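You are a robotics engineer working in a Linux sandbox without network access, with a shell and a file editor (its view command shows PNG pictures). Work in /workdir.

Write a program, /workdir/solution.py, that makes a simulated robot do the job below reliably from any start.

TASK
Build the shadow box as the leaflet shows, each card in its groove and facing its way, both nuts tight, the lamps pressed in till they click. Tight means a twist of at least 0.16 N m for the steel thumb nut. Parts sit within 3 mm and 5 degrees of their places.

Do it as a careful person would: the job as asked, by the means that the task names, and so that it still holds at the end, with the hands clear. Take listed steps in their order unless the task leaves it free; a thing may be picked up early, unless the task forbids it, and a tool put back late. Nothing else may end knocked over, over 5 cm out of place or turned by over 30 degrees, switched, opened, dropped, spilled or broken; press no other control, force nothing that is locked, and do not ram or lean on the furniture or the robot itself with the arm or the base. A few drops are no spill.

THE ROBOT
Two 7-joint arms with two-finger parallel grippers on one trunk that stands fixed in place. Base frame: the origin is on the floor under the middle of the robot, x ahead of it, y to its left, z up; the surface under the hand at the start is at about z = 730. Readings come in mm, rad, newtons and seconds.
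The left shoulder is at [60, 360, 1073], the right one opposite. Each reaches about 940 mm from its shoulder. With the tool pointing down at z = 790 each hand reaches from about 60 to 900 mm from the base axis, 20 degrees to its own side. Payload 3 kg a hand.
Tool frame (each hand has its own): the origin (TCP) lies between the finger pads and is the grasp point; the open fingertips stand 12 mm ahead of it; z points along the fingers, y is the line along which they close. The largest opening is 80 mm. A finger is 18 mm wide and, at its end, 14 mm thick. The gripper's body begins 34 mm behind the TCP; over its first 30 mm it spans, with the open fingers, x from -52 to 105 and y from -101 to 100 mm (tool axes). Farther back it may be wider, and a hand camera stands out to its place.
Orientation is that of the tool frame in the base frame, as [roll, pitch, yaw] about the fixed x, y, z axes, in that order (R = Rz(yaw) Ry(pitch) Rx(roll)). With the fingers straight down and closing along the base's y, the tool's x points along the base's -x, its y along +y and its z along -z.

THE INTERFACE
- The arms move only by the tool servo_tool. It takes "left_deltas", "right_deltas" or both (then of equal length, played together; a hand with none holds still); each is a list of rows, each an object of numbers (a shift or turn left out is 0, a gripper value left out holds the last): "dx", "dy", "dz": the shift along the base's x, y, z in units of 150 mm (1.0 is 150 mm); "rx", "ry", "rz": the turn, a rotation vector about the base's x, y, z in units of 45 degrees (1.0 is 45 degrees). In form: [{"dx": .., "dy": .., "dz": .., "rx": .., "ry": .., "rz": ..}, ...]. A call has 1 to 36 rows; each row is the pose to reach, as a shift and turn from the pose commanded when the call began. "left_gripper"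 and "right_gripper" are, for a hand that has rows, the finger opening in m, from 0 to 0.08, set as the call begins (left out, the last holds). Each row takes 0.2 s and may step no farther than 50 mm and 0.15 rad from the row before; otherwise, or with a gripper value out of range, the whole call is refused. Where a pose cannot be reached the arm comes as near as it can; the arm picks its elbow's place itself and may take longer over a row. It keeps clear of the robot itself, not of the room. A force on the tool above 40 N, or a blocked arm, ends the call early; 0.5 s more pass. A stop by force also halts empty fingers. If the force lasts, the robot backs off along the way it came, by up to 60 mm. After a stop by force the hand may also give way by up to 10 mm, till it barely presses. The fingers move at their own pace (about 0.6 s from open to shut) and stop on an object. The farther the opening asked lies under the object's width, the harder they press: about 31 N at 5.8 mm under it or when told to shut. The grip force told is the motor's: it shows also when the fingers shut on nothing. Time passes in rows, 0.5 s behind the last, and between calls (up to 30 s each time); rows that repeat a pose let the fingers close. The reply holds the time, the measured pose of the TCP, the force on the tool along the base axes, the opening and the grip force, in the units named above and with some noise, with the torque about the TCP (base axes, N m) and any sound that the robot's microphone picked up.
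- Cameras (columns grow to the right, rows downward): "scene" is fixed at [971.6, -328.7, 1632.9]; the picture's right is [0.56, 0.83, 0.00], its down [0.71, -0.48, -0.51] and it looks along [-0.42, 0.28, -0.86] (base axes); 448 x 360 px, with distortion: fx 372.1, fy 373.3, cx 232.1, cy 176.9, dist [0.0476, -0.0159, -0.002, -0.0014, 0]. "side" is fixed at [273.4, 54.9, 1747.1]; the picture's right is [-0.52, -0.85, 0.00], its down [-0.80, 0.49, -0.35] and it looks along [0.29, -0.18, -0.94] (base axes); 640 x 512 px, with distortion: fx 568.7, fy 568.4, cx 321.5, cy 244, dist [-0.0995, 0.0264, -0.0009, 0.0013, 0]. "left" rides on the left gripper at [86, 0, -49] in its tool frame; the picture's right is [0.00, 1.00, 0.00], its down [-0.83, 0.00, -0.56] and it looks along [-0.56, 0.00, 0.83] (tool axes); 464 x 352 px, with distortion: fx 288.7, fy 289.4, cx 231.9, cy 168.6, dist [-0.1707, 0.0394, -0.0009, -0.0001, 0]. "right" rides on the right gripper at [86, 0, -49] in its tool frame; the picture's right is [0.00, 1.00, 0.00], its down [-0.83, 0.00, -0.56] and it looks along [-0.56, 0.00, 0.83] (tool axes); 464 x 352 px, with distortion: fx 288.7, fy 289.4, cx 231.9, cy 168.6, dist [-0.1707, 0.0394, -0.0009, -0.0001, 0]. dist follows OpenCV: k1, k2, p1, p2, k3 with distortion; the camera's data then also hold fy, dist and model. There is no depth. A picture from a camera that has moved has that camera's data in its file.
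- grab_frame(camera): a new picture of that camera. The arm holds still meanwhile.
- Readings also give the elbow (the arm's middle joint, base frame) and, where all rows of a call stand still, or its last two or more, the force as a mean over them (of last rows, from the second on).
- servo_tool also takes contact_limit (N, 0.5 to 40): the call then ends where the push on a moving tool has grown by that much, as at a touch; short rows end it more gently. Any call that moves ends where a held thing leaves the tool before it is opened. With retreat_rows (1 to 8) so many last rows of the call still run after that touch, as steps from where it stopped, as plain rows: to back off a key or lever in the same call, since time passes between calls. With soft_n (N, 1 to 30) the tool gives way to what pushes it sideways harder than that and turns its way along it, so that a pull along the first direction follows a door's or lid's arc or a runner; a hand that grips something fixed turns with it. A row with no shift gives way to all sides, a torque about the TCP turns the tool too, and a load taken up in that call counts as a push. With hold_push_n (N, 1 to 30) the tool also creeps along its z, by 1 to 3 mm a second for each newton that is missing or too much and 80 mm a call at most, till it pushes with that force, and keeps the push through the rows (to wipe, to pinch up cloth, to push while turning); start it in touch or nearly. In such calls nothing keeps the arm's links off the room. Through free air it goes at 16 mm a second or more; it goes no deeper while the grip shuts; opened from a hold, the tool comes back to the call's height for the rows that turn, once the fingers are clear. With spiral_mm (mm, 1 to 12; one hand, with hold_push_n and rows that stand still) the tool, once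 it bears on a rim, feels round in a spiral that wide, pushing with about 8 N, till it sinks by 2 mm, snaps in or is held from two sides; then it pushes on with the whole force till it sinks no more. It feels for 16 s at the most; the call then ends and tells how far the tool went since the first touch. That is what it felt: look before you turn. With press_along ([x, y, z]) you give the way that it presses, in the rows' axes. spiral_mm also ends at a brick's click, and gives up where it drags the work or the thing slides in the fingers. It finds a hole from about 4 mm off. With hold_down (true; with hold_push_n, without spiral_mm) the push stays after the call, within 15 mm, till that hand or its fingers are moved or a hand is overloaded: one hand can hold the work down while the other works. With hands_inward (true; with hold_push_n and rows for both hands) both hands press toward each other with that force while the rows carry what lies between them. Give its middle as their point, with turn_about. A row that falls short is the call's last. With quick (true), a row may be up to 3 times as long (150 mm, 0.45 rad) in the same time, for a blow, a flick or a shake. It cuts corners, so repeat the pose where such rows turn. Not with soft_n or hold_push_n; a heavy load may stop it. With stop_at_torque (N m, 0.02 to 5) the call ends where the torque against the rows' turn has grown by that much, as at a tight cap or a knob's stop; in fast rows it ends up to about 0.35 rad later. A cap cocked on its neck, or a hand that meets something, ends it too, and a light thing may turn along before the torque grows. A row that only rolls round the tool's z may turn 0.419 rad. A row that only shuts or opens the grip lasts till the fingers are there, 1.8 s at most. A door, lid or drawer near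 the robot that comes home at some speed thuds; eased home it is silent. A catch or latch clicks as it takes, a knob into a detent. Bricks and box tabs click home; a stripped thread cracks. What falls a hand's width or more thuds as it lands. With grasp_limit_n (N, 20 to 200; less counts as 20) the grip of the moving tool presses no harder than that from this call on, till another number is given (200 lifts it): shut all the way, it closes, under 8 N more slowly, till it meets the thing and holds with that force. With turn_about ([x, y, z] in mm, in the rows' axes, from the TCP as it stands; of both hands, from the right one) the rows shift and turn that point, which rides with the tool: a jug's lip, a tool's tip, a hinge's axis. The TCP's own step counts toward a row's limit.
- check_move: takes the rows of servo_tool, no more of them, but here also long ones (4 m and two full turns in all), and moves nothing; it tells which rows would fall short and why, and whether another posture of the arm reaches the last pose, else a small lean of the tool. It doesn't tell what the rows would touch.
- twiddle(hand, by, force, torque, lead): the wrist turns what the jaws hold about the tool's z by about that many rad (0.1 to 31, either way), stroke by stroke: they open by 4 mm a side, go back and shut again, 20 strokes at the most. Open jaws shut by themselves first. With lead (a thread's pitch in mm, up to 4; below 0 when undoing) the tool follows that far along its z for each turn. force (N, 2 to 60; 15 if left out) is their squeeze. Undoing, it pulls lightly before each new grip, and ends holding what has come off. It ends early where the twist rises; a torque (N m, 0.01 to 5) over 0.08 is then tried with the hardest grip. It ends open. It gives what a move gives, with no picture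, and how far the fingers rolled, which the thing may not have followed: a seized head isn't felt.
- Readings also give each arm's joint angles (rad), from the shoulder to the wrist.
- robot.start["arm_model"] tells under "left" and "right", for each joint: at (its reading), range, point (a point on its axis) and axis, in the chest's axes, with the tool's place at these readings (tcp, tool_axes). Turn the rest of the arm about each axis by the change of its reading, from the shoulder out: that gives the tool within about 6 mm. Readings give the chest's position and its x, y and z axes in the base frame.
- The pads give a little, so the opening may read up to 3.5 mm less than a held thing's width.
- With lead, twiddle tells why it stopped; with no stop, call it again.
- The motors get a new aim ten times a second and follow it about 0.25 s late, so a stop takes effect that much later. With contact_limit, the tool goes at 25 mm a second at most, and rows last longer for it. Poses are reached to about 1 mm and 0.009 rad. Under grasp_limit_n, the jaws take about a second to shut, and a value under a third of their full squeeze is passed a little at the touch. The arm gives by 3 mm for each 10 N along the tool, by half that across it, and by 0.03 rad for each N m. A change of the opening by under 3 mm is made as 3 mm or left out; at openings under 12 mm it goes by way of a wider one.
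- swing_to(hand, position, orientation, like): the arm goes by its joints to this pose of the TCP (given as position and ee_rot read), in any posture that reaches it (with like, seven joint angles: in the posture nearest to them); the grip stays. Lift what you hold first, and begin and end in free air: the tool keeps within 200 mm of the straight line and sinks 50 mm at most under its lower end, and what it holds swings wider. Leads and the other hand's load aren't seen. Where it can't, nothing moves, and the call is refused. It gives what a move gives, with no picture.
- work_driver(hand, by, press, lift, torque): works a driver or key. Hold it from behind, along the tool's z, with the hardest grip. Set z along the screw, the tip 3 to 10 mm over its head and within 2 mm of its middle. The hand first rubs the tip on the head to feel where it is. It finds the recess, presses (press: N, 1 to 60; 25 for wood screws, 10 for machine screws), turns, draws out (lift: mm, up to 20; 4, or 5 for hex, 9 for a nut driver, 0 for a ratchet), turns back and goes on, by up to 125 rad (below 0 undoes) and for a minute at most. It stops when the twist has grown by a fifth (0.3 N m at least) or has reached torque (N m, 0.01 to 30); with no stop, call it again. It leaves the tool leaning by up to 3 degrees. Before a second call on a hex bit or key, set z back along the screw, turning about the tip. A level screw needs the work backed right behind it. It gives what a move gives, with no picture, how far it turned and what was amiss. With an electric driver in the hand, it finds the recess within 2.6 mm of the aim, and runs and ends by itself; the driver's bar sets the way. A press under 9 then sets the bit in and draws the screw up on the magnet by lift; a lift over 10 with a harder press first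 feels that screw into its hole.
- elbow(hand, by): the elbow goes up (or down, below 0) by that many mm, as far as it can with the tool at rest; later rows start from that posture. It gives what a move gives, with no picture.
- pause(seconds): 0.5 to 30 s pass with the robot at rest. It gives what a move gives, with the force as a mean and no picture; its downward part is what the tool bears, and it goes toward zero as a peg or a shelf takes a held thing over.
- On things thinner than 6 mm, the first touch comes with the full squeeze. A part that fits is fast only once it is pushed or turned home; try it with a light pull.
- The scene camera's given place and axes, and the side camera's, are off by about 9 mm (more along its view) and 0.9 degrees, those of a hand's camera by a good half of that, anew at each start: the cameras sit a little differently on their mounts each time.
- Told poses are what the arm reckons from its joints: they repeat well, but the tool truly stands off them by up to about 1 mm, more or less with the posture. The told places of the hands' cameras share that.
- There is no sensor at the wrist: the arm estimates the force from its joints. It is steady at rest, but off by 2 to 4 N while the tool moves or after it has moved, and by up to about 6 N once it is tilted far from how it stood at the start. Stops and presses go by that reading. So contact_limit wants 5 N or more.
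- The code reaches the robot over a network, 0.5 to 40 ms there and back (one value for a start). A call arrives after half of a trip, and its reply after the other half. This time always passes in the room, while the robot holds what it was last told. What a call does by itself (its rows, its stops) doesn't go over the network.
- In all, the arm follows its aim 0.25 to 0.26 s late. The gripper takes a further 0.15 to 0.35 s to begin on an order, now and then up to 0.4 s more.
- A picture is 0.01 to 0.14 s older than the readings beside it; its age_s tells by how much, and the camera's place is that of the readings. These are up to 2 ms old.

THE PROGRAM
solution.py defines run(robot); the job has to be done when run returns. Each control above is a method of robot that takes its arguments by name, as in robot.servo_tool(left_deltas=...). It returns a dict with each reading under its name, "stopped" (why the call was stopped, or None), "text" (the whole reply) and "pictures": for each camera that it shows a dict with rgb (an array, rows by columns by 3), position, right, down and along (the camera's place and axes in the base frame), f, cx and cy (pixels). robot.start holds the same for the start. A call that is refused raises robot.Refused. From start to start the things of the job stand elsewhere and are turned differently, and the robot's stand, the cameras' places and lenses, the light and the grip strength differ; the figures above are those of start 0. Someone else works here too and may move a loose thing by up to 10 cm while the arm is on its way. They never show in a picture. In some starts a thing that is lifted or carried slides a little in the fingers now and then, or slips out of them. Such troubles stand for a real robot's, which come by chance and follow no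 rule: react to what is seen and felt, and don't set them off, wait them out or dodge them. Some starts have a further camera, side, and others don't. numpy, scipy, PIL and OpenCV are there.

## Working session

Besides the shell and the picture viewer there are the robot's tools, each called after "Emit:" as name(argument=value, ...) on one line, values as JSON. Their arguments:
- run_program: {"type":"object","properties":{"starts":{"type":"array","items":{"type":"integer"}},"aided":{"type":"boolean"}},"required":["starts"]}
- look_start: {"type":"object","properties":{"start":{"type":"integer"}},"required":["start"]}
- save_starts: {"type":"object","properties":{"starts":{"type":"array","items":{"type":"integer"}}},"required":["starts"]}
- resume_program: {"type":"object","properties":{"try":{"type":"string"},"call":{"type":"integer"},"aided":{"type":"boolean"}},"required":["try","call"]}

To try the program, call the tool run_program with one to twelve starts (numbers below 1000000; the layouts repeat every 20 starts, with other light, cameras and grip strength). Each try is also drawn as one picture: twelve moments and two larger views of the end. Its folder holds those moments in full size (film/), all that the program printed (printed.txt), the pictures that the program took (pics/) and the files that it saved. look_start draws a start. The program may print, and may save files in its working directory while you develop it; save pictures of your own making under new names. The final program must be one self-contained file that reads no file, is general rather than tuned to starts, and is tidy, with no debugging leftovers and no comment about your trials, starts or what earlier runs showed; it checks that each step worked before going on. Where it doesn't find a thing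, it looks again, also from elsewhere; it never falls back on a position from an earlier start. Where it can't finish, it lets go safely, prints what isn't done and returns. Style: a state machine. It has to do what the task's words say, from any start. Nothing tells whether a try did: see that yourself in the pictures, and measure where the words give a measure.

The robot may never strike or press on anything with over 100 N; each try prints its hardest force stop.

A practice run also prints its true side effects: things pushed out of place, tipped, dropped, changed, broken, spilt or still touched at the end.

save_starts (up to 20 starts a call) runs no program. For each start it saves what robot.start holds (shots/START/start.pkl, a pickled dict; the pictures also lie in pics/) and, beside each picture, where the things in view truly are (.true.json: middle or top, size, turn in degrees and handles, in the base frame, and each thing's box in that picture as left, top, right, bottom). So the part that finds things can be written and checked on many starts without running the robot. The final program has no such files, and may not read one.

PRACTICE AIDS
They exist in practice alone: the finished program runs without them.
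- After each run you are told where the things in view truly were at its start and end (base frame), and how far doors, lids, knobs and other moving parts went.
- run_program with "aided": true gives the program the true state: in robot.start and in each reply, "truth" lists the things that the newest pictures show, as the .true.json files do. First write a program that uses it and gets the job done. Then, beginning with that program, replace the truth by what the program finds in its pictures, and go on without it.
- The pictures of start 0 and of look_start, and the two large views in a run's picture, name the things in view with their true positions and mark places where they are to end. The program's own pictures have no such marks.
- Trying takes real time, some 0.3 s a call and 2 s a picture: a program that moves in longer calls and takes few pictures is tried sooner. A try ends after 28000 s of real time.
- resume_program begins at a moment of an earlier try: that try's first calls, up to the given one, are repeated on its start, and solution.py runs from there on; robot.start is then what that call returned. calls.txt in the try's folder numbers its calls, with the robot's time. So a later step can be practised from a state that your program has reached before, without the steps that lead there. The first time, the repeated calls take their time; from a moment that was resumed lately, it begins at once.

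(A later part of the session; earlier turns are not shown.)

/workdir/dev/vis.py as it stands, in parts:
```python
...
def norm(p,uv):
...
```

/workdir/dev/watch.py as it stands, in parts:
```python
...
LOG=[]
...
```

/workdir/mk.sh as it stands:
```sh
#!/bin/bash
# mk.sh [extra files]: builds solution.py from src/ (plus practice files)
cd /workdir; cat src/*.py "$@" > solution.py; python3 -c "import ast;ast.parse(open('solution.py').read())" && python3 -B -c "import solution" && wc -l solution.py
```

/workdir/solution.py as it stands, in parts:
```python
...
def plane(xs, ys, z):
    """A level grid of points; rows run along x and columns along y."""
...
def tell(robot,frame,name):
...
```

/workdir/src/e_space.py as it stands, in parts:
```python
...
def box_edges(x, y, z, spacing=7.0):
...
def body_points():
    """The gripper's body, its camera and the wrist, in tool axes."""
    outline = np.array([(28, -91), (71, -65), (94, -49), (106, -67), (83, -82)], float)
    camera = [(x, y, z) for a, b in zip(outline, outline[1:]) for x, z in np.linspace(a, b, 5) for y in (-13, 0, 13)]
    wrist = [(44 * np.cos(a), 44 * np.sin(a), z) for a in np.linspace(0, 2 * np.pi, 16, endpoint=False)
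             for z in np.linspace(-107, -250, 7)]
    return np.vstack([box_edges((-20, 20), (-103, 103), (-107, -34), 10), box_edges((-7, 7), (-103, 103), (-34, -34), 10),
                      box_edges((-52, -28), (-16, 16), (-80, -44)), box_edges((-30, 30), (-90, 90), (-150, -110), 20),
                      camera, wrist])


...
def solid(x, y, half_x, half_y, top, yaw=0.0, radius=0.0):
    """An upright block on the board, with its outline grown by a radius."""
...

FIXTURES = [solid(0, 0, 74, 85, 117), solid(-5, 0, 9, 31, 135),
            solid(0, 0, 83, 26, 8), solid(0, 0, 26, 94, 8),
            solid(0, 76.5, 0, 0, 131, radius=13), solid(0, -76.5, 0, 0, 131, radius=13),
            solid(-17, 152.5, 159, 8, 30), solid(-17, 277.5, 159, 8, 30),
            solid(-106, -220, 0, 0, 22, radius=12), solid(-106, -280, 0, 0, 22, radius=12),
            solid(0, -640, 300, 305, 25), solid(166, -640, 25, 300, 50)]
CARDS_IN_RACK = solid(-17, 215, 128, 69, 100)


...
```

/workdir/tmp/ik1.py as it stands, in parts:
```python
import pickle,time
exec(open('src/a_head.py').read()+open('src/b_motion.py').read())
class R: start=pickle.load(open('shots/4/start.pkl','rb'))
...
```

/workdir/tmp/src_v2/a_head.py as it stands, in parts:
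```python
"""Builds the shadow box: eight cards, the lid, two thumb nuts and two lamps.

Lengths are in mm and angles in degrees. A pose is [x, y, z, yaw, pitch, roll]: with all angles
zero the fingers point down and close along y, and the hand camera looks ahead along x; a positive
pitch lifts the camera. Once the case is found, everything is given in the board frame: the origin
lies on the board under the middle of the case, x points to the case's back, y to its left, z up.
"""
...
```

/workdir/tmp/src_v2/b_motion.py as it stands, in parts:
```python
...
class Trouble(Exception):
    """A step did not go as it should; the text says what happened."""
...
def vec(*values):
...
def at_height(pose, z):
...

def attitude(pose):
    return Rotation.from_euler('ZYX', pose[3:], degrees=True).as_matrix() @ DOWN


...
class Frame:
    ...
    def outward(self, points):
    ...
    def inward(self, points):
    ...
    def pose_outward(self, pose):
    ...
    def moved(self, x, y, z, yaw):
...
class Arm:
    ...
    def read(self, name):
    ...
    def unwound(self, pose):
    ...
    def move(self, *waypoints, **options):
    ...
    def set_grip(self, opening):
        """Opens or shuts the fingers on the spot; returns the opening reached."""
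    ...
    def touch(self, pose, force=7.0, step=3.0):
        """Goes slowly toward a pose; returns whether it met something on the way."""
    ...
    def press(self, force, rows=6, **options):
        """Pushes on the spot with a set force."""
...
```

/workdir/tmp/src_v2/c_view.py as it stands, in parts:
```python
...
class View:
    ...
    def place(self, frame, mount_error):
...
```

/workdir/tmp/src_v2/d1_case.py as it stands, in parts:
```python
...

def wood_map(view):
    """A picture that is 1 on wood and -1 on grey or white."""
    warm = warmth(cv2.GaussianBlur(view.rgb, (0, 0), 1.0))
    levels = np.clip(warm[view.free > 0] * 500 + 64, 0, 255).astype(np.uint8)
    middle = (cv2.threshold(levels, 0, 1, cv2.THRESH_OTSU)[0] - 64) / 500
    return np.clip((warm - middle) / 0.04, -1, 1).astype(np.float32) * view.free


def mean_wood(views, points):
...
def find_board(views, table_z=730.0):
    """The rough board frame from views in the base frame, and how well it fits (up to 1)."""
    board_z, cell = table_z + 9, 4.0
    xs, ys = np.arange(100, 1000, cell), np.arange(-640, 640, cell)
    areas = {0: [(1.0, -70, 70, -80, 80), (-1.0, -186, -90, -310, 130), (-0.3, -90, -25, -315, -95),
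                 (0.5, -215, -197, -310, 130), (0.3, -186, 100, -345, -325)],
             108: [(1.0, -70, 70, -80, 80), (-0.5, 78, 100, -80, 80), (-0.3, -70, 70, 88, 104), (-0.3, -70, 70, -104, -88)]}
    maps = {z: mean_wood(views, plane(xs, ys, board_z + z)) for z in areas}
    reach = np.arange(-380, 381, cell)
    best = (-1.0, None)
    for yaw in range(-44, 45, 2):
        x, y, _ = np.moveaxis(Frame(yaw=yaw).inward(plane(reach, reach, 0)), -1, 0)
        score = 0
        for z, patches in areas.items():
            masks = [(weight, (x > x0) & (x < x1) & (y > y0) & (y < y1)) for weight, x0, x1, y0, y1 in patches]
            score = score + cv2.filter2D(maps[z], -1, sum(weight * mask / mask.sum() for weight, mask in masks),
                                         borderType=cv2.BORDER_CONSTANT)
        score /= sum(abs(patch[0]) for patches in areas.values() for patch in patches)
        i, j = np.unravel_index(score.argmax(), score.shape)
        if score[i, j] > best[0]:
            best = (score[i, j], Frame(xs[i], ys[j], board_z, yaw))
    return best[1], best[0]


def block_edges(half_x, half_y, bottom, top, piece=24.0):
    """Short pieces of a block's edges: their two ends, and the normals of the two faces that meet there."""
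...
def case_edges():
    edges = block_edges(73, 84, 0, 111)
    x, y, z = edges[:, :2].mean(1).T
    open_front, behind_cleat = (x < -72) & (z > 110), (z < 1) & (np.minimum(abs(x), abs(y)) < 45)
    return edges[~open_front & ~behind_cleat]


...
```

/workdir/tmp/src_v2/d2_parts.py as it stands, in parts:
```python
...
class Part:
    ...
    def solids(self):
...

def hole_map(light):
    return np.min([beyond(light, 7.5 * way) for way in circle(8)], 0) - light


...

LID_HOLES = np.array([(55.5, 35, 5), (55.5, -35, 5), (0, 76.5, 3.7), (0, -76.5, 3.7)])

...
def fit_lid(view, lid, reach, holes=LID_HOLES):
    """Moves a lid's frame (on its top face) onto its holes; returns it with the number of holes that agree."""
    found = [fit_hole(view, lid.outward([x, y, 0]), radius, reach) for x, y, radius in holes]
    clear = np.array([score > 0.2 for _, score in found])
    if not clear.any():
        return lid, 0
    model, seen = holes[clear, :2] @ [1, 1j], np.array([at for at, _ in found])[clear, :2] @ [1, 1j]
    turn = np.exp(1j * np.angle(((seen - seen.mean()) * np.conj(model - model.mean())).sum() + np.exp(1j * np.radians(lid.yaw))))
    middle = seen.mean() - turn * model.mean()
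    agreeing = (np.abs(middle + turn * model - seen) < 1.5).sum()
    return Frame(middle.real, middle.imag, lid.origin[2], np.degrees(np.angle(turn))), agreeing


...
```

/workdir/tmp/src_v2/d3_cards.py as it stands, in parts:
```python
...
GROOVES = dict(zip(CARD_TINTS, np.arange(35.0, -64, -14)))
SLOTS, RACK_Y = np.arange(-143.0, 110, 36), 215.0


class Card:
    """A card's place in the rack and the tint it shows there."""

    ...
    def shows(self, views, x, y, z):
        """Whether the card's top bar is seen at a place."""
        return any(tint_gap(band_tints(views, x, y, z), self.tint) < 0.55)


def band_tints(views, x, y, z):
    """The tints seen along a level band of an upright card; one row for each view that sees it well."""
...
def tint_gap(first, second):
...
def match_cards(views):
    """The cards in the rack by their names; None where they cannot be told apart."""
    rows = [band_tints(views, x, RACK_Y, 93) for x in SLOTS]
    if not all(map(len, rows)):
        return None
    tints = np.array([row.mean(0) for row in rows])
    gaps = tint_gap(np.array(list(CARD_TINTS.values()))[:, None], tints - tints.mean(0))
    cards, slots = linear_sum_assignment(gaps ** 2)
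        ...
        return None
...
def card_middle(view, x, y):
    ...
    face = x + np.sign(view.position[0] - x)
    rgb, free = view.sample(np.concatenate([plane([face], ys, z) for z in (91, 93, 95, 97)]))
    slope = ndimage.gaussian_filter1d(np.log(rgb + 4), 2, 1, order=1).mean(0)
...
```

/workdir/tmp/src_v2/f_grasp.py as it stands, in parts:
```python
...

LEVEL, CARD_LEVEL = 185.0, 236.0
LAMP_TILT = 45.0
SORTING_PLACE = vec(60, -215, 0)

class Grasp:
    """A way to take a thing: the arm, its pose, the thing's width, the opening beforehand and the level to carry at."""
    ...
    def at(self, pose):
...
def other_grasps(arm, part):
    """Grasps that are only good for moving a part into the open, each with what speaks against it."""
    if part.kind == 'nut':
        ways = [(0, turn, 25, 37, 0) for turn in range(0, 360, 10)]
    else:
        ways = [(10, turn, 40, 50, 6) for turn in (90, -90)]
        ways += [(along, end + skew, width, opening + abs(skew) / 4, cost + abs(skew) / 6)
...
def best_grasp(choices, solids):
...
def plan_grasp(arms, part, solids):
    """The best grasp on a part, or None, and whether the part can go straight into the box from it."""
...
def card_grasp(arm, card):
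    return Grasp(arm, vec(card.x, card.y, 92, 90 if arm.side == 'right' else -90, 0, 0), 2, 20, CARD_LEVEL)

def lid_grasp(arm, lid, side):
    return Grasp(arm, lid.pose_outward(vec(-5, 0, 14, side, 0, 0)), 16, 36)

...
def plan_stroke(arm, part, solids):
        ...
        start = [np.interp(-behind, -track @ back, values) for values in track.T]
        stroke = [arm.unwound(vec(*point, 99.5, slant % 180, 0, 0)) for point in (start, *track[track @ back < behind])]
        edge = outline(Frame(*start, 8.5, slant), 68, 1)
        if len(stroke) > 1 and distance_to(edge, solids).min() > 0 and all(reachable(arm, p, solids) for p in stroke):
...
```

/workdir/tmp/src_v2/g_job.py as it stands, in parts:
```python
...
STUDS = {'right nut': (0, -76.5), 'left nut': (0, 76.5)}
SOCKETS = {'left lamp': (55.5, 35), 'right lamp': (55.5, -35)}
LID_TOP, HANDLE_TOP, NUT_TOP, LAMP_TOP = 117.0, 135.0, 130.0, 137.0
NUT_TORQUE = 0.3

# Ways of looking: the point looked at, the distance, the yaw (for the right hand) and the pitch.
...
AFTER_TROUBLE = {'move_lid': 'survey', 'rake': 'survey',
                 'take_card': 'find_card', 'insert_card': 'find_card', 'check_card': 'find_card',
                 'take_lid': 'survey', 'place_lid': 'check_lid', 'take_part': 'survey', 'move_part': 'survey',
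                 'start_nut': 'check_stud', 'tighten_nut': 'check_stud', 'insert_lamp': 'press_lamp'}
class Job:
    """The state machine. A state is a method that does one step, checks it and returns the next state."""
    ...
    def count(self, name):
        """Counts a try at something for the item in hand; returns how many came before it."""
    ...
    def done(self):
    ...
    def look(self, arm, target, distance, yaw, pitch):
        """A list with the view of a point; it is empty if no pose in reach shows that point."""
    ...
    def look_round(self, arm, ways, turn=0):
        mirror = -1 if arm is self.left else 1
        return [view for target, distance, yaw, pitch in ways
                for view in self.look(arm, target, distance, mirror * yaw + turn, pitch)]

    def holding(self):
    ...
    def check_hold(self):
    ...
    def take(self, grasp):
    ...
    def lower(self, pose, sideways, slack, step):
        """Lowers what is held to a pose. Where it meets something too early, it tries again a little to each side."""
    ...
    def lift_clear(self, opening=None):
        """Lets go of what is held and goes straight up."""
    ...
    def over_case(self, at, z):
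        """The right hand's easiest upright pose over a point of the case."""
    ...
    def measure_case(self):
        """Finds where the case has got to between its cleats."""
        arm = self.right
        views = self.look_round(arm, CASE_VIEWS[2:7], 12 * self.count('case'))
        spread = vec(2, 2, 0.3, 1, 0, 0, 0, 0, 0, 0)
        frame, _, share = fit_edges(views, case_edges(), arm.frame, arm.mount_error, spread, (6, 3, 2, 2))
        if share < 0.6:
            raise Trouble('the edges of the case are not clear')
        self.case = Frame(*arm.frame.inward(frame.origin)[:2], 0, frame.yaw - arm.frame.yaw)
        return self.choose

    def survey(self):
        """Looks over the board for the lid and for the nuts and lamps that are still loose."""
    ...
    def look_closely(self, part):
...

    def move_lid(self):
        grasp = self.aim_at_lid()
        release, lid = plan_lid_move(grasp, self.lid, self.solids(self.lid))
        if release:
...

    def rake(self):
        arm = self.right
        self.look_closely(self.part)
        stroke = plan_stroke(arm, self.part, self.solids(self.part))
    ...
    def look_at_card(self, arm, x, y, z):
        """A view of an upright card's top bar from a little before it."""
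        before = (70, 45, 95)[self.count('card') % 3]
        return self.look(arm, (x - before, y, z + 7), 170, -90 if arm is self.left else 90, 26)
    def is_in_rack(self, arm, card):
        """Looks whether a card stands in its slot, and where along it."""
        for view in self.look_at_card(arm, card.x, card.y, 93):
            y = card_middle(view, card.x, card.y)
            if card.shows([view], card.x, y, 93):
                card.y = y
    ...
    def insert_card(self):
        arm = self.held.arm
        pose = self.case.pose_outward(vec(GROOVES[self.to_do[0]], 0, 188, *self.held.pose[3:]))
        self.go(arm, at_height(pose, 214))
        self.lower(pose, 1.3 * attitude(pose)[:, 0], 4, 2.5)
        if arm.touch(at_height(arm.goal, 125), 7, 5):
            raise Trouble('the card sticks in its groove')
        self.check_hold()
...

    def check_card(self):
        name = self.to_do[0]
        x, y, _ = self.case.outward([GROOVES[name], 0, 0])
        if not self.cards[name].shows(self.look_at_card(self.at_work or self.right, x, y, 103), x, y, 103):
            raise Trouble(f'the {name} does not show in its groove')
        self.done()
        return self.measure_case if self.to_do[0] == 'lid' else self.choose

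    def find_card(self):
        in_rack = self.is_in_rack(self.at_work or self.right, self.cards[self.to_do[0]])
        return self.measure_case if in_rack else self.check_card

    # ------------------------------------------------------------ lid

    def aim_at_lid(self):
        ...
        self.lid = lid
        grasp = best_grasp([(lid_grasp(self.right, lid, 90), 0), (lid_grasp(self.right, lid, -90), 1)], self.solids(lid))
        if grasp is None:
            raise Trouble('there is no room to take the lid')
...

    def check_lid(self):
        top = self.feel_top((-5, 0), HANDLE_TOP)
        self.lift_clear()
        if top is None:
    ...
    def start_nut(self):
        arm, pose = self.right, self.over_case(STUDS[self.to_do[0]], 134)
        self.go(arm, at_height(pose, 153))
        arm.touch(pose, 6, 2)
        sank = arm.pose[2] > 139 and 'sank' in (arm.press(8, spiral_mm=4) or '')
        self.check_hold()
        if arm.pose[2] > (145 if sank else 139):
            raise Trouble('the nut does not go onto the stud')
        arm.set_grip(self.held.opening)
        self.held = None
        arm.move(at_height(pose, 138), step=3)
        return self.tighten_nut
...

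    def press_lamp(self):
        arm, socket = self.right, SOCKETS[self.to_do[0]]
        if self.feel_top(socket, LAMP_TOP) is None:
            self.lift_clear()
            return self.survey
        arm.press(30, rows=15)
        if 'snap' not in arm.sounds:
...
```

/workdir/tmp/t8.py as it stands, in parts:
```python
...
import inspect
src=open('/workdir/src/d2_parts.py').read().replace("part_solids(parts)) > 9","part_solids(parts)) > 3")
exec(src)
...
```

```bash
cd /workdir; python3 - <<'E'
p='src/d3_cards.py'; s=open(p).read()
s=s.replace('''        """Whether the card's top bar is seen at a place."""
        return any(tint_gap(band_tints(views, x, y, z), self.tint) < 0.55)
''','''        """Whether the card's top bar is seen at a place. The deeper a colour, the more it changes with the light."""
        return any(tint_gap(band_tints(views, x, y, z), self.tint) < 0.4 + 0.3 * np.hypot(*self.tint[1:]))
''')
open(p,'w').write(s)
p='src/g_job.py'; s=open(p).read()
s=s.replace("""                 'take_card': 'find_card', 'insert_card': 'find_card', 'check_card': 'find_card',
""","""                 'take_card': 'check_card', 'insert_card': 'check_card',
""")
old=s[s.index("    def check_card(self):"):s.index("    # ------------------------------------------------------------ lid")]
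new='''    def check_card(self):
        """Looks whether the card stands in its groove, or else whether it is back in its slot."""
        arm, name = self.at_work or self.right, self.to_do[0]
        x, y, _ = self.case.outward([GROOVES[name], 0, 0])
        if self.cards[name].shows(self.look_at_card(arm, x, y, 103), x, y, 103):
            self.done()
            return self.measure_case if self.to_do[0] == 'lid' else self.choose
        if not self.is_in_rack(arm, self.cards[name]):
            raise Trouble(f'the {name} shows neither in its groove nor in its slot')
        return self.measure_case

'''
s=s.replace(old,new)
s=s.replace('''        """A view of an upright card's top bar from a little before it."""
''','''        """A view of an upright card's top bar from a little before it; a second look is from elsewhere."""
''')
open(p,'w').write(s)
E
grep -n "find_card" src/*.py; ./mk.sh dev/spy.py dev/watch.py; sed -n '/def take_part/,/def move_part/p' src/g_job.py | head -5; grep -n "rake\|> down\|> take" runs/018_start126/states.txt | head -20
```

```text
1620 solution.py
    def take_part(self):
        """Takes a part of the kind that is next, or else one that is in its way."""
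        if self.count('take') > 12:
            return self.finish
        kind = self.to_do[0].split()[1]
53:   > take right [  54.7 -215.    20.    90.     0.     0. ] w 16 o 36 room 32.0
59:   > down [  60. -255.   20.  180.    0.    0.]
64:79 t125 real178 rake ['blue card']
67:   > take right [-143.  215.   92.   90.    0.    0.] w 2 o 20 room -20.0
81:   > down [-143.  215.   98.   90.    0.    0.]
95:   > take right [109. 215.  92.  90.   0.   0.] w 2 o 20 room -20.0
111:   > take right [  1. 215.  92.  90.   0.   0.] w 2 o 20 room -20.0
127:   > take right [-107.  215.   92.   90.    0.    0.] w 2 o 20 room -20.0
144:   > take right [-35. 215.  92.  90.   0.   0.] w 2 o 20 room -20.0
160:   > take right [ 73. 215.  92.  90.   0.   0.] w 2 o 20 room -20.0
178:   > take right [-143.   215.5   92.    90.     0.     0. ] w 2 o 20 room -20.0
194:   > take right [-71. 215.  92.  90.   0.   0.] w 2 o 20 room -20.0
210:   > take right [ 37. 215.  92.  90.   0.   0.] w 2 o 20 room -20.0
235:   > take right [  60.8 -254.8   20.   180.1    0.     0. ] w 16 o 36 room 29.0
259:   > take right [-141.1 -215.3   15.6    0.    12.     0. ] w 25 o 37 room 16.2
266:   > down [  59.8 -214.4   15.6  105.    12.     0. ]
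274:   > take right [  60.1 -213.8   14.    60.     0.     0. ] w 25 o 37 room 17.1
298:   > take right [  42.8 -160.7   14.    70.     0.     0. ] w 25 o 37 room 16.7
325:   > take right [ -51.  -228.    14.   136.5    0.     0. ] w 22 o 34.0 room 20.6
332:   > down [  60. -215.   14.  105.    0.    0.]
```

```bash
cd /workdir; cat > dev/ex_drop.py <<'E'

def go(robot):
    robot.states=[]; robot.log=open('states.txt','w'); LOG.append(robot.log); j=Job(robot)
    Job.clear_gap=lambda self: None
    s=j.find_case
    while s: s=s()
    rng=np.random.default_rng(int(abs(robot.start['left_position'][0])*10))
    def truth():
        out={}
        for sh in robot.shots[::-1][:6]:
            for t in sh['truth'] or []:
                if 'nut' in t['name'] or 'lamp' in t['name']:
                    c=j.right.frame.inward(t['centre'])
                    if all(np.linalg.norm(c-v[1])>8 for v in out.values()): out[len(out)]=(t['name'][-4:].strip(),c,t.get('tilt'))
        return [(k,*np.round(c).astype(int).tolist(),t) for k,c,t in out.values()]
    out=open('drops.txt','w')
    for n in range(14):
        try:
            cand=[p for p in j.parts if plan_grasp(j.arms,p,j.solids(p))[0]]
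            if not cand: break
            p=cand[rng.integers(len(cand))]
            j.look_closely(p)
            g,w=plan_grasp(j.arms,p,j.solids(p))
            if g is None: continue
            j.parts.remove(p); j.take(g)
            z=rng.uniform(90,185); g.arm.move(at_height(g.pose,z))
            g.arm.sounds=''; g.arm.set_grip(50); j.held=None; j.lift_clear()
            snd=g.arm.sounds
        except Trouble as t:
            print('T',n,t); j.lift_clear(); snd='trouble'; z=0
        j.survey()
        print(n,p.kind,np.round(p.at[:2]),'z',round(z),snd,'\n   found',[(q.kind,*np.round(q.at[:2]).astype(int).tolist(),bool(plan_grasp(j.arms,q,j.solids(q))[0])) for q in j.parts],'\n   truth',truth(),file=out,flush=True)
E
./mk.sh dev/spy.py dev/watch.py dev/ex_drop.py; python3 -c "import solution"
```

```text
1652 solution.py
```

Emit:
run_program(starts=[127,128,132,139], aided=true)

```text
start 127: the program ran to its end; ended at 620 s after 360 calls; force stops 0; side effects: none; picture: runs/019_start127/film.png
truly, at the start (base frame, mm): clear pane middle [575.0, 210.0, 789.0], turned -90.0 degrees; white scene card middle [467.0, 210.0, 789.0], turned -90.0 degrees; red scene card middle [395.0, 210.0, 789.0], turned -90.0 degrees; green scene card middle [611.0, 210.0, 789.0], turned -90.0 degrees; teal scene card middle [503.0, 210.0, 789.0], turned -90.0 degrees; grey scene card middle [431.0, 210.0, 789.0], turned -90.0 degrees; gold scene card middle [539.0, 210.0, 789.0], turned -90.0 degrees; blue scene card middle [647.0, 210.0, 789.0], turned -90.0 degrees; shadow box lid middle [598.0, -220.0, 751.0], turned -90.0 degrees; steel thumb nut middle [420.0, 25.0, 745.0], turned 174.0 degrees; push-in lamp middle [425.0,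 -193.0, 750.0], turned -106.0 degrees; steel thumb nut middle [387.0, -257.0, 745.0], turned 58.0 degrees; push-in lamp middle [384.0, -207.0, 750.0], turned -113.0 degrees; shadow box case middle [538.0, -5.0, 803.0], turned -90.0 degrees; shadow box leaflet middle [806.0, -5.0, 872.0], turned -90.0 degrees; shadow box project board middle [627.0, -5.0, 749.0], turned -90.0 degrees
truly, at the end (base frame, mm): clear pane middle [575.0, 210.0, 789.0], turned -90.0 degrees; white scene card middle [467.0, 210.0, 789.0], turned -90.0 degrees; red scene card middle [395.0, 210.0, 789.0], turned -90.0 degrees; green scene card middle [611.0, 210.0, 789.0], turned -90.0 degrees; teal scene card middle [503.0, 210.0, 789.0], turned -90.0 degrees; grey scene card middle [431.0, 210.0, 789.0], turned -90.0 degrees; gold scene card middle [539.0, 210.0, 789.0], turned -90.0 degrees; blue scene card middle [647.0, 210.0, 789.0], turned -90.0 degrees; shadow box lid middle [598.0, -220.0, 751.0], turned -90.0 degrees; steel thumb nut middle [420.0, 28.0, 745.0], turned 168.0 degrees; push-in lamp middle [424.0, -191.0, 750.0], turned 163.0 degrees; steel thumb nut middle [386.0, -257.0, 745.0], turned 58.0 degrees; push-in lamp middle [379.0, -205.0, 750.0], turned 153.0 degrees; shadow box case middle [538.0, -5.0, 803.0], turned -90.0 degrees; shadow box project board middle [627.0, -5.0, 749.0], turned -90.0 degrees; shadow box leaflet middle [806.0, -5.0, 872.0], turned -90.0 degrees
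HEARD 97 158.5 thud
HEARD 118 196.8 thud
HEARD 138 230.3 thud
HEARD 159 268.4 thud
HEARD 179 307.8 thud
HEARD 201 347.4 thud
HEARD 222 384.1 thud
HEARD 243 419.8 thud
HEARD 265 458.2 thud
HEARD 286 495.6 thud
HEARD 306 530.9 thud
HEARD 327 566.9 thud
HEARD 349 604.6 thud

start 128: the program ran to its end; ended at 611 s after 356 calls; force stops 0; side effects: none; picture: runs/019_start128/film.png
truly, at the start (base frame, mm): clear pane middle [475.0, 310.0, 789.0], turned -90.0 degrees; white scene card middle [367.0, 310.0, 789.0], turned -90.0 degrees; red scene card middle [295.0, 310.0, 789.0], turned -90.0 degrees; green scene card middle [511.0, 310.0, 789.0], turned -90.0 degrees; teal scene card middle [403.0, 310.0, 789.0], turned -90.0 degrees; grey scene card middle [331.0, 310.0, 789.0], turned -90.0 degrees; gold scene card middle [439.0, 310.0, 789.0], turned -90.0 degrees; blue scene card middle [547.0, 310.0, 789.0], turned -90.0 degrees; shadow box lid middle [498.0, -120.0, 751.0], turned -90.0 degrees; steel thumb nut middle [331.0, -9.0, 745.0], turned 174.0 degrees; steel thumb nut middle [280.0, 99.0, 745.0], turned -169.0 degrees; push-in lamp middle [300.0, -166.0, 750.0], turned 102.0 degrees; shadow box leaflet middle [706.0, 95.0, 872.0], turned -90.0 degrees; shadow box case middle [438.0, 95.0, 803.0], turned -90.0 degrees; shadow box project board middle [527.0, 95.0, 749.0], turned -90.0 degrees; orange peg stamp middle [604.0, -262.0, 758.0], turned -90.0 degrees
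truly, at the end (base frame, mm): clear pane middle [475.0, 310.0, 789.0], turned -90.0 degrees; white scene card middle [367.0, 310.0, 789.0], turned -90.0 degrees; red scene card middle [295.0, 310.0, 789.0], turned -90.0 degrees; green scene card middle [511.0, 310.0, 789.0], turned -90.0 degrees; teal scene card middle [403.0, 310.0, 789.0], turned -90.0 degrees; grey scene card middle [331.0, 310.0, 789.0], turned -90.0 degrees; gold scene card middle [439.0, 310.0, 789.0], turned -90.0 degrees; blue scene card middle [547.0, 310.0, 789.0], turned -90.0 degrees; shadow box lid middle [498.0, -120.0, 751.0], turned -90.0 degrees; steel thumb nut middle [328.0, -7.0, 745.0], turned 176.0 degrees; steel thumb nut middle [280.0, 99.0, 745.0], turned -172.0 degrees; push-in lamp middle [298.0, -164.0, 750.0], turned -167.0 degrees; shadow box case middle [438.0, 95.0, 803.0], turned -90.0 degrees; shadow box project board middle [527.0, 95.0, 749.0], turned -90.0 degrees; shadow box leaflet middle [706.0, 95.0, 872.0], turned -90.0 degrees
HEARD 97 151.1 thud
HEARD 117 186.1 thud
HEARD 157 259.7 thud
HEARD 178 294.1 thud
HEARD 198 332.5 thud
HEARD 219 365.9 thud
HEARD 240 404.4 thud
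HEARD 281 480.1 thud
HEARD 324 560.3 thud
HEARD 345 596.8 thud

start 132: the program ran to its end; ended at 589 s after 354 calls; force stops 0; side effects: none; picture: runs/019_start132/film.png
truly, at the start (base frame, mm): clear pane middle [575.0, 210.0, 789.0], turned -90.0 degrees; white scene card middle [467.0, 210.0, 789.0], turned -90.0 degrees; red scene card middle [395.0, 210.0, 789.0], turned -90.0 degrees; green scene card middle [611.0, 210.0, 789.0], turned -90.0 degrees; teal scene card middle [503.0, 210.0, 789.0], turned -90.0 degrees; grey scene card middle [431.0, 210.0, 789.0], turned -90.0 degrees; gold scene card middle [539.0, 210.0, 789.0], turned -90.0 degrees; blue scene card middle [647.0, 210.0, 789.0], turned -90.0 degrees; shadow box lid middle [598.0, -220.0, 751.0], turned -90.0 degrees; steel thumb nut middle [492.0, -226.0, 745.0], turned -96.0 degrees; push-in lamp middle [374.0, -91.0, 750.0], turned 138.0 degrees; steel thumb nut middle [428.0, -143.0, 745.0], turned 111.0 degrees; push-in lamp middle [369.0, -35.0, 750.0], turned -170.0 degrees; shadow box case middle [538.0, -5.0, 803.0], turned -90.0 degrees; shadow box leaflet middle [806.0, -5.0, 872.0], turned -90.0 degrees; shadow box project board middle [627.0, -5.0, 749.0], turned -90.0 degrees
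truly, at the end (base frame, mm): clear pane middle [575.0, 210.0, 789.0], turned -90.0 degrees; white scene card middle [467.0, 210.0, 789.0], turned -90.0 degrees; red scene card middle [395.0, 210.0, 789.0], turned -90.0 degrees; green scene card middle [611.0, 210.0, 789.0], turned -90.0 degrees; teal scene card middle [503.0, 210.0, 789.0], turned -90.0 degrees; grey scene card middle [431.0, 210.0, 789.0], turned -90.0 degrees; gold scene card middle [539.0, 210.0, 789.0], turned -90.0 degrees; blue scene card middle [647.0, 210.0, 789.0], turned -90.0 degrees; shadow box lid middle [598.0, -220.0, 751.0], turned -90.0 degrees; steel thumb nut middle [492.0, -228.0, 745.0], turned -92.0 degrees; push-in lamp middle [376.0, -87.0, 750.0], turned 50.0 degrees; steel thumb nut middle [381.0, -217.0, 745.0], turned 102.0 degrees; push-in lamp middle [368.0, -34.0, 750.0], turned 99.0 degrees; shadow box case middle [538.0, -5.0, 803.0], turned -90.0 degrees; shadow box project board middle [627.0, -5.0, 749.0], turned -90.0 degrees; shadow box leaflet middle [806.0, -5.0, 872.0], turned -90.0 degrees
HEARD 78 118.5 thud
T 1 the fingers stand 0.0 mm apart on a thing of 25 mm
HEARD 115 182.9 thud
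HEARD 135 219.2 thud
HEARD 155 251.3 thud
HEARD 176 289.5 thud
HEARD 197 326.4 thud
HEARD 217 362.6 thud
HEARD 238 398.5 thud
HEARD 259 434.0 thud
HEARD 281 467.9 thud
HEARD 302 505.7 thud
HEARD 322 539.0 thud
HEARD 342 572.9 thud

start 139: the program ran to its end; ended at 610 s after 355 calls; force stops 0; side effects: none; picture: runs/019_start139/film.png
truly, at the start (base frame, mm): clear pane middle [625.0, 210.0, 789.0], turned -90.0 degrees; white scene card middle [517.0, 210.0, 789.0], turned -90.0 degrees; red scene card middle [445.0, 210.0, 789.0], turned -90.0 degrees; green scene card middle [661.0, 210.0, 789.0], turned -90.0 degrees; teal scene card middle [553.0, 210.0, 789.0], turned -90.0 degrees; grey scene card middle [481.0, 210.0, 789.0], turned -90.0 degrees; gold scene card middle [589.0, 210.0, 789.0], turned -90.0 degrees; blue scene card middle [697.0, 210.0, 789.0], turned -90.0 degrees; shadow box lid middle [648.0, -220.0, 751.0], turned -90.0 degrees; steel thumb nut middle [417.0, 23.0, 745.0], turned 139.0 degrees; push-in lamp middle [447.0, -170.0, 750.0], turned -118.0 degrees; steel thumb nut middle [446.0, -290.0, 745.0], turned 123.0 degrees; push-in lamp middle [464.0, -56.0, 750.0], turned 65.0 degrees; orange peg stamp middle [754.0, -362.0, 758.0], turned -90.0 degrees; shadow box case middle [588.0, -5.0, 803.0], turned -90.0 degrees; shadow box leaflet middle [856.0, -5.0, 872.0], turned -90.0 degrees
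truly, at the end (base frame, mm): clear pane middle [625.0, 210.0, 789.0], turned -90.0 degrees; white scene card middle [517.0, 210.0, 789.0], turned -90.0 degrees; red scene card middle [445.0, 210.0, 789.0], turned -90.0 degrees; green scene card middle [661.0, 210.0, 789.0], turned -90.0 degrees; teal scene card middle [553.0, 210.0, 789.0], turned -90.0 degrees; grey scene card middle [481.0, 210.0, 789.0], turned -90.0 degrees; gold scene card middle [589.0, 210.0, 789.0], turned -90.0 degrees; blue scene card middle [697.0, 210.0, 789.0], turned -90.0 degrees; shadow box lid middle [648.0, -220.0, 751.0], turned -90.0 degrees; steel thumb nut middle [443.0, 69.0, 745.0], turned 131.0 degrees; push-in lamp middle [448.0, -171.0, 750.0], turned -30.0 degrees; steel thumb nut middle [449.0, -291.0, 745.0], turned 124.0 degrees; push-in lamp middle [466.0, -57.0, 750.0], turned 139.0 degrees; shadow box case middle [588.0, -5.0, 803.0], turned -90.0 degrees; shadow box project board middle [677.0, -5.0, 749.0], turned -90.0 degrees; shadow box leaflet middle [856.0, -5.0, 872.0], turned -90.0 degrees
T 0 the fingers stand 0.0 mm apart on a thing of 25 mm
HEARD 96 161.2 thud
HEARD 158 275.7 thud
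HEARD 178 311.6 thud
HEARD 199 348.0 thud
HEARD 220 384.3 thud
HEARD 240 420.7 thud
HEARD 261 456.4 thud
HEARD 282 488.8 thud
HEARD 303 525.9 thud
HEARD 323 561.1 thud
HEARD 344 594.7 thud
```

```bash
cd /workdir; for r in runs/019_*; do echo $r; grep -c "" $r/drops.txt; grep found $r/drops.txt | awk -F'), ' '{print NF}' | tr '\n' ' '; grep -c False $r/drops.txt; done; tail -3 runs/019_start128/drops.txt | cut -c1-260
```

```text
runs/019_start127
42
4 4 4 4 4 4 4 4 4 4 4 4 4 4 0
runs/019_start128
42
4 4 4 4 4 4 4 4 4 4 4 4 4 4 0
runs/019_start132
42
4 4 4 4 4 4 4 4 4 4 4 4 4 4 0
runs/019_start139
42
4 4 4 4 4 4 4 4 4 4 4 4 4 4 0
13 lamp [-138. -255.] z 152 thud 
   found [('nut', -158, 3, True), ('nut', -111, -102, True), ('lamp', -138, -270, True), ('lamp', -50, -142, True)] 
   truth [('nut', -109, -101, 6, 0), ('nut', -157, 5, 6, 0), ('lamp', -139, -258, 11, 90), ('lamp', -45, -150, 11, 90), ('lamp', -140, -244, 11, 90)]
```

```bash
cd /workdir; python3 - <<'E'
def edit(p,*pairs):
    s=open(p).read()
    for a,b in pairs:
        assert s.count(a)==1,(p,a,s.count(a))
        s=s.replace(a,b)
    open(p,'w').write(s)

edit('src/a_head.py',
('''"""Builds the shadow box: eight cards, the lid, two thumb nuts and two lamps.

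''','''"""Builds the shadow box: eight cards, the lid, two thumb nuts and two lamps.

The hand cameras find the case, tell the cards in the rack apart by their colours and search the
board for the loose parts. The class Job at the end is the state machine that does the steps.

'''))

edit('src/d1_case.py',
('''    areas = {0: [(1.0, -70, 70, -80, 80), (-1.0, -186, -90, -310, 130), (-0.3, -90, -25, -315, -95),
                 (0.5, -215, -197, -310, 130), (0.3, -186, 100, -345, -325)],
             108: [(1.0, -70, 70, -80, 80), (-0.5, 78, 100, -80, 80), (-0.3, -70, 70, 88, 104), (-0.3, -70, 70, -104, -88)]}
    maps = {z: mean_wood(views, plane(xs, ys, board_z + z)) for z in areas}
''','''    maps = {z: mean_wood(views, plane(xs, ys, board_z + z)) for z in WOOD_PATCHES}
'''),
("for z, patches in areas.items():","for z, patches in WOOD_PATCHES.items():"),
("for patches in areas.values() for","for patches in WOOD_PATCHES.values() for"),
('''def wood_map(view):''','''RIM, LID_TOP, STUD_TOP, NUT_TOP, HANDLE_TOP, LAMP_TOP = 111.0, 117.0, 129.0, 130.0, 135.0, 137.0

# What shows round the case at two heights: a weight (wood is above zero, the grey board below) and spans of x and y.
WOOD_PATCHES = {0: [(1.0, -70, 70, -80, 80), (-1.0, -186, -90, -310, 130), (-0.3, -90, -25, -315, -95),
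                    (0.5, -215, -197, -310, 130), (0.3, -186, 100, -345, -325)],
                108: [(1.0, -70, 70, -80, 80), (-0.5, 78, 100, -80, 80), (-0.3, -70, 70, 88, 104),
                      (-0.3, -70, 70, -104, -88)]}


def wood_map(view):'''),
("edges = block_edges(73, 84, 0, 111)","edges = block_edges(73, 84, 0, RIM)"),
("(x < -72) & (z > 110)","(x < -72) & (z > RIM - 1)"))

edit('src/d2_parts.py',
('''def hole_map(light):
''','''def hole_map(light):
    """High where a dark spot has a lighter ring all round it."""
'''),
('''LID_HOLES = np.array''','''# The lamp holes and the stud holes: x, y and radius.
LID_HOLES = np.array'''),
('''    turn = np.exp(1j * np.angle(((seen - seen.mean()) * np.conj(model - model.mean())).sum() + np.exp(1j * np.radians(lid.yaw))))
''','''    turn = ((seen - seen.mean()) * np.conj(model - model.mean())).sum() + np.exp(1j * np.radians(lid.yaw))
    turn /= abs(turn)
'''))

edit('src/d3_cards.py',
('''SLOTS, RACK_Y = np.arange(-143.0, 110, 36), 215.0
''','''SLOTS, RACK_Y = np.arange(-143.0, 110, 36), 215.0

# The height of a card's plain top bar when it stands in the rack and in its groove.
BAR_IN_RACK, BAR_IN_GROOVE = 93.0, 103.0
'''),
("band_tints(views, x, RACK_Y, 93)","band_tints(views, x, RACK_Y, BAR_IN_RACK)"),
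("[plane([face], ys, z) for z in (91, 93, 95, 97)]","[plane([face], ys, BAR_IN_RACK + up) for up in (-2, 0, 2, 4)]"))

edit('src/e_space.py',
('''FIXTURES = [solid(0, 0, 74, 85, 117), solid(-5, 0, 9, 31, 135),
            solid(0, 0, 83, 26, 8), solid(0, 0, 26, 94, 8),
            solid(0, 76.5, 0, 0, 131, radius=13), solid(0, -76.5, 0, 0, 131, radius=13),
            solid(-17, 152.5, 159, 8, 30), solid(-17, 277.5, 159, 8, 30),
            solid(-106, -220, 0, 0, 22, radius=12), solid(-106, -280, 0, 0, 22, radius=12),
            solid(0, -640, 300, 305, 25), solid(166, -640, 25, 300, 50)]
''','''FIXTURES = [
    solid(0, 0, 74, 85, LID_TOP), solid(-5, 0, 9, 31, HANDLE_TOP),                     # the case with its lid
    solid(0, 0, 83, 26, 8), solid(0, 0, 26, 94, 8),                                    # the cleats round it
    solid(0, 76.5, 0, 0, 131, radius=13), solid(0, -76.5, 0, 0, 131, radius=13),       # the studs with their nuts
    solid(-17, 152.5, 159, 8, 30), solid(-17, 277.5, 159, 8, 30),                      # the rails of the rack
    solid(-106, -220, 0, 0, 22, radius=12), solid(-106, -280, 0, 0, 22, radius=12),    # two wooden cups
    solid(0, -640, 300, 305, 25), solid(166, -640, 25, 300, 50)]                       # the work beside the board
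'''),
('''    return np.vstack([box_edges((-20, 20), (-103, 103), (-107, -34), 10), box_edges((-7, 7), (-103, 103), (-34, -34), 10),
                      box_edges((-52, -28), (-16, 16), (-80, -44)), box_edges((-30, 30), (-90, 90), (-150, -110), 20),
                      camera, wrist])
''','''    blocks = [box_edges((-20, 20), (-103, 103), (-107, -34), 10), box_edges((-7, 7), (-103, 103), (-34, -34), 10),
              box_edges((-52, -28), (-16, 16), (-80, -44)), box_edges((-30, 30), (-90, 90), (-150, -110), 20)]
    return np.vstack([*blocks, camera, wrist])
'''))

edit('src/f_grasp.py',
('''LEVEL, CARD_LEVEL = 185.0, 236.0
LAMP_TILT = 45.0
''','''# The heights at which the hand travels, and how far over a thing's underside it grips.
LEVEL, CARD_LEVEL = 185.0, 236.0
LOW_GRIP, CARD_GRIP = 14.0, 92.0
LAMP_TILT = 45.0
'''),
('''    return Grasp(arm, vec(card.x, card.y, 92, 90 if''','''    """The grasp on a card's top bar. The hand keeps this yaw, so the card goes in facing as it stood in the rack."""
    return Grasp(arm, vec(card.x, card.y, CARD_GRIP, 90 if'''),
("vec(-5, 0, 14, side, 0, 0)","vec(-5, 0, LOW_GRIP, side, 0, 0)"),
('''        stroke = [arm.unwound(vec(*point, 99.5, slant % 180, 0, 0)) for point in (start, *track[track @ back < behind])]
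''','''        stroke = [arm.unwound(vec(*point, CARD_GRIP + 7.5, slant % 180, 0, 0))
                  for point in (start, *track[track @ back < behind])]
'''),
('''    """Grasps that are only good for moving a part into the open, each with what speaks against it."""
''','''    """Grasps that are only good for moving a part into the open, each with what speaks against it.

    A lamp may be taken end to end, by its head or by its stem.
    """
'''))

edit('src/g_job.py',
('''LID_TOP, HANDLE_TOP, NUT_TOP, LAMP_TOP = 117.0, 135.0, 130.0, 137.0
NUT_TORQUE = 0.3
''','''NUT_TORQUE, LAMP_PUSH = 0.3, 30.0
'''),
('''        return [view for target, distance, yaw, pitch in ways
                for view in self.look(arm, target, distance, mirror * yaw + turn, pitch)]
''','''        views = [view for target, distance, yaw, pitch in ways
                 for view in self.look(arm, target, distance, mirror * yaw + turn, pitch)]
        if not views:
            raise Trouble(f'the {arm.side} hand reaches no place to look from')
        return views
'''),
("card.x, card.y, 93):","card.x, card.y, BAR_IN_RACK):"),
("card.x, y, 93):","card.x, y, BAR_IN_RACK):"),
('''        pose = self.case.pose_outward(vec(GROOVES[self.to_do[0]], 0, 188, *self.held.pose[3:]))
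        self.go(arm, at_height(pose, 214))
        self.lower(pose, 1.3 * attitude(pose)[:, 0], 4, 2.5)
        if arm.touch(at_height(arm.goal, 125), 7, 5):
''','''        at_rim = self.case.pose_outward(vec(GROOVES[self.to_do[0]], 0, RIM + CARD_GRIP, *self.held.pose[3:]))
        self.go(arm, raised(at_rim, 11))
        self.lower(raised(at_rim, -15), 1.3 * attitude(at_rim)[:, 0], 4, 2.5)
        if arm.touch(at_height(arm.goal, RIM + LOW_GRIP), 7, 5):
'''),
('''        x, y, _ = self.case.outward([GROOVES[name], 0, 0])
        if self.cards[name].shows(self.look_at_card(arm, x, y, 103), x, y, 103):
''','''        bar = self.case.outward([GROOVES[name], 0, BAR_IN_GROOVE])
        if self.cards[name].shows(self.look_at_card(arm, *bar), *bar):
'''),
('''        arm = self.right
        pose = arm.unwound(self.case.pose_outward(vec(-5, 0, LID_TOP + 10, self.held.pose[3] - self.lid.yaw, 0, 0)))
        self.go(arm, at_height(pose, 160))
        arm.touch(pose)
        if arm.pose[2] > 139:
            arm.press(10, spiral_mm=4)
            arm.touch(at_height(arm.goal, pose[2]))
        self.check_hold()
        if arm.pose[2] > 139:
''','''        arm = self.right
        seated = lid_grasp(arm, self.case.moved(0, 0, LID_TOP, 0), self.held.pose[3] - self.lid.yaw).pose
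        self.go(arm, raised(seated, 29))
        arm.touch(raised(seated, -4))
        if arm.pose[2] > seated[2] + 8:
            arm.press(10, spiral_mm=4)
            arm.touch(at_height(arm.goal, seated[2] - 4))
        self.check_hold()
        if arm.pose[2] > seated[2] + 8:
'''),
('''    def check_lid(self):
''','''    def check_lid(self):
        """Feels for the handle: the lid may lie flat on the case, too high on the studs or not there at all."""
'''),
('''        grasp = best_grasp([(lid_grasp(self.right, lid, 90), 0), (lid_grasp(self.right, lid, -90), 1)], self.solids(lid))
''','''        choices = [(lid_grasp(self.right, lid, 90), 0), (lid_grasp(self.right, lid, -90), 1)]
        grasp = best_grasp(choices, self.solids(lid))
'''),
('''        arm, pose = self.right, self.over_case(STUDS[self.to_do[0]], 134)
        self.go(arm, at_height(pose, 153))
        arm.touch(pose, 6, 2)
        sank = arm.pose[2] > 139 and 'sank' in (arm.press(8, spiral_mm=4) or '')
        self.check_hold()
        if arm.pose[2] > (145 if sank else 139):
''','''        """Sets the nut on the stud's tip, feeling for it where need be, and leaves the fingers round it."""
        arm, on_tip = self.right, self.over_case(STUDS[self.to_do[0]], STUD_TOP + LOW_GRIP)
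        self.go(arm, raised(on_tip, 10))
        arm.touch(raised(on_tip, -9), 6, 2)
        sank = arm.pose[2] > on_tip[2] - 4 and 'sank' in (arm.press(8, spiral_mm=4) or '')
        self.check_hold()
        if arm.pose[2] > on_tip[2] + (2 if sank else -4):
'''),
("arm.move(at_height(pose, 138), step=3)","arm.move(raised(on_tip, -5), step=3)"),
("arm.press(30, rows=15)","arm.press(LAMP_PUSH, rows=15)"),
('''    def press_lamp(self):
''','''    def press_lamp(self):
        """Presses the lamp in with shut fingers. Where no click is heard, its height over the lid has to tell."""
'''),
('''    def rake(self):
''','''    def rake(self):
        """Borrows the nearest card, pushes a part along the gap with it and puts it back."""
'''),
('''    def move_lid(self):
''','''    def move_lid(self):
        """Lays the lid aside, clear of the gap's mouth."""
'''))

import re
for p in ('src/f_grasp.py','src/g_job.py'):
    s=open(p).read()
    s=re.sub(r'shifted\(([\w.\[\]]+), vec\(0, 0, (-?\d+)\)\)',r'raised(\1, \2)',s); open(p,'w').write(s)
edit('src/b_motion.py',('''def attitude(pose):''','''def raised(pose, up):
    return at_height(pose, pose[2] + up)


def attitude(pose):'''))
E
./mk.sh; awk 'length>120{print FILENAME": "FNR": "length}' src/*.py; grep -n "shifted\|raised" src/g_job.py src/f_grasp.py | cut -c1-150; python3 -m pyflakes solution.py; python3 -m pycodestyle --max-line-length=120 solution.py | head; python3 -c "import solution"
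```

```text
1539 solution.py
src/g_job.py:135:        self.go(arm, raised(grasp.pose, 30), grip=grasp.opening)
src/g_job.py:141:        arm.move(raised(grasp.pose, 30), step=10)
src/g_job.py:149:            goal = shifted(pose, steps * sideways)
src/g_job.py:151:                arm.move(raised(arm.goal, 4), at_height(goal, arm.goal[2] + 4))
src/g_job.py:159:        self.go(release.arm, raised(release.pose, 42))
src/g_job.py:180:        self.go(arm, raised(pose, 22), grip=0)
src/g_job.py:181:        return arm.pose[2] - 12 if arm.touch(raised(pose, -5), 7, 2) else None
src/g_job.py:288:        self.go(arm, raised(stroke[0], 25))
src/g_job.py:294:        arm.move(shifted(arm.goal, vec(0, 4, 0)))
src/g_job.py:295:        self.set_down(self.held.at(raised(self.held.pose, 6)))
src/g_job.py:333:        self.go(arm, raised(at_rim, 11))
src/g_job.py:334:        self.lower(raised(at_rim, -15), 1.3 * attitude(at_rim)[:, 0], 4, 2.5)
src/g_job.py:375:        self.go(arm, raised(seated, 29))
src/g_job.py:376:        arm.touch(raised(seated, -4))
src/g_job.py:444:        self.go(arm, raised(on_tip, 10))
src/g_job.py:445:        arm.touch(raised(on_tip, -9), 6, 2)
src/g_job.py:452:        arm.move(raised(on_tip, -5), step=3)
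src/g_job.py:490:        self.go(arm, raised(entry.pose, 22))
src/g_job.py:509:            arm.touch(raised(arm.goal, -3), 6, 0.5)
src/f_grasp.py:35:    return shifted(pose, -3 * attitude(pose)[:, 2] * vec(1, 1, 0))
src/f_grasp.py:163:        choices.append((grasp.at(shifted(pose, -attitude(pose) @ head)), abs(wrap(yaw - 115)) / 30))
python3.13: No module named pyflakes
python3.13: No module named pycodestyle
```

```bash
cd /workdir; cat > dev/lint.py <<'E'
import ast,builtins,symtable,re,sys
src=open('/workdir/solution.py').read()
top=symtable.symtable(src,'s','exec'); glob={s.get_name() for s in top.get_symbols() if s.is_assigned() or s.is_imported() or s.is_namespace()}
def walk(t):
    for s in t.get_symbols():
        n=s.get_name()
        if s.is_global() and s.is_referenced() and n not in glob and not hasattr(builtins,n): print('undefined',n,t.get_name())
    for c in t.get_children(): walk(c)
walk(top)
tree=ast.parse(src)
names=glob|{n.name for n in ast.walk(tree) if isinstance(n,ast.FunctionDef)}
for n in sorted(names):
    if len(re.findall(r'\b'+n+r'\b',src))<2: print('unused',n)
attrs={n.attr for n in ast.walk(tree) if isinstance(n,ast.Attribute) and isinstance(n.value,ast.Name) and n.value.id in('self','arm')}
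defined={n.attr for n in ast.walk(tree) if isinstance(n,ast.Attribute) and isinstance(n.ctx,ast.Store)}|names
print('attrs not defined',attrs-defined)
for f in ast.walk(tree):
    if isinstance(f,ast.FunctionDef):
        st={n.id for n in ast.walk(f) if isinstance(n,ast.Name) and isinstance(n.ctx,ast.Store)}|{a.arg for a in f.args.args}
        ld={n.id for n in ast.walk(f) if isinstance(n,ast.Name) and isinstance(n.ctx,ast.Load)}
        if st-ld-{'_','self'}: print('unused local',f.name,st-ld-{'_','self'})
E
python3 dev/lint.py; cp -r src tmp/src_v3
```

```text
attrs not defined set()
```

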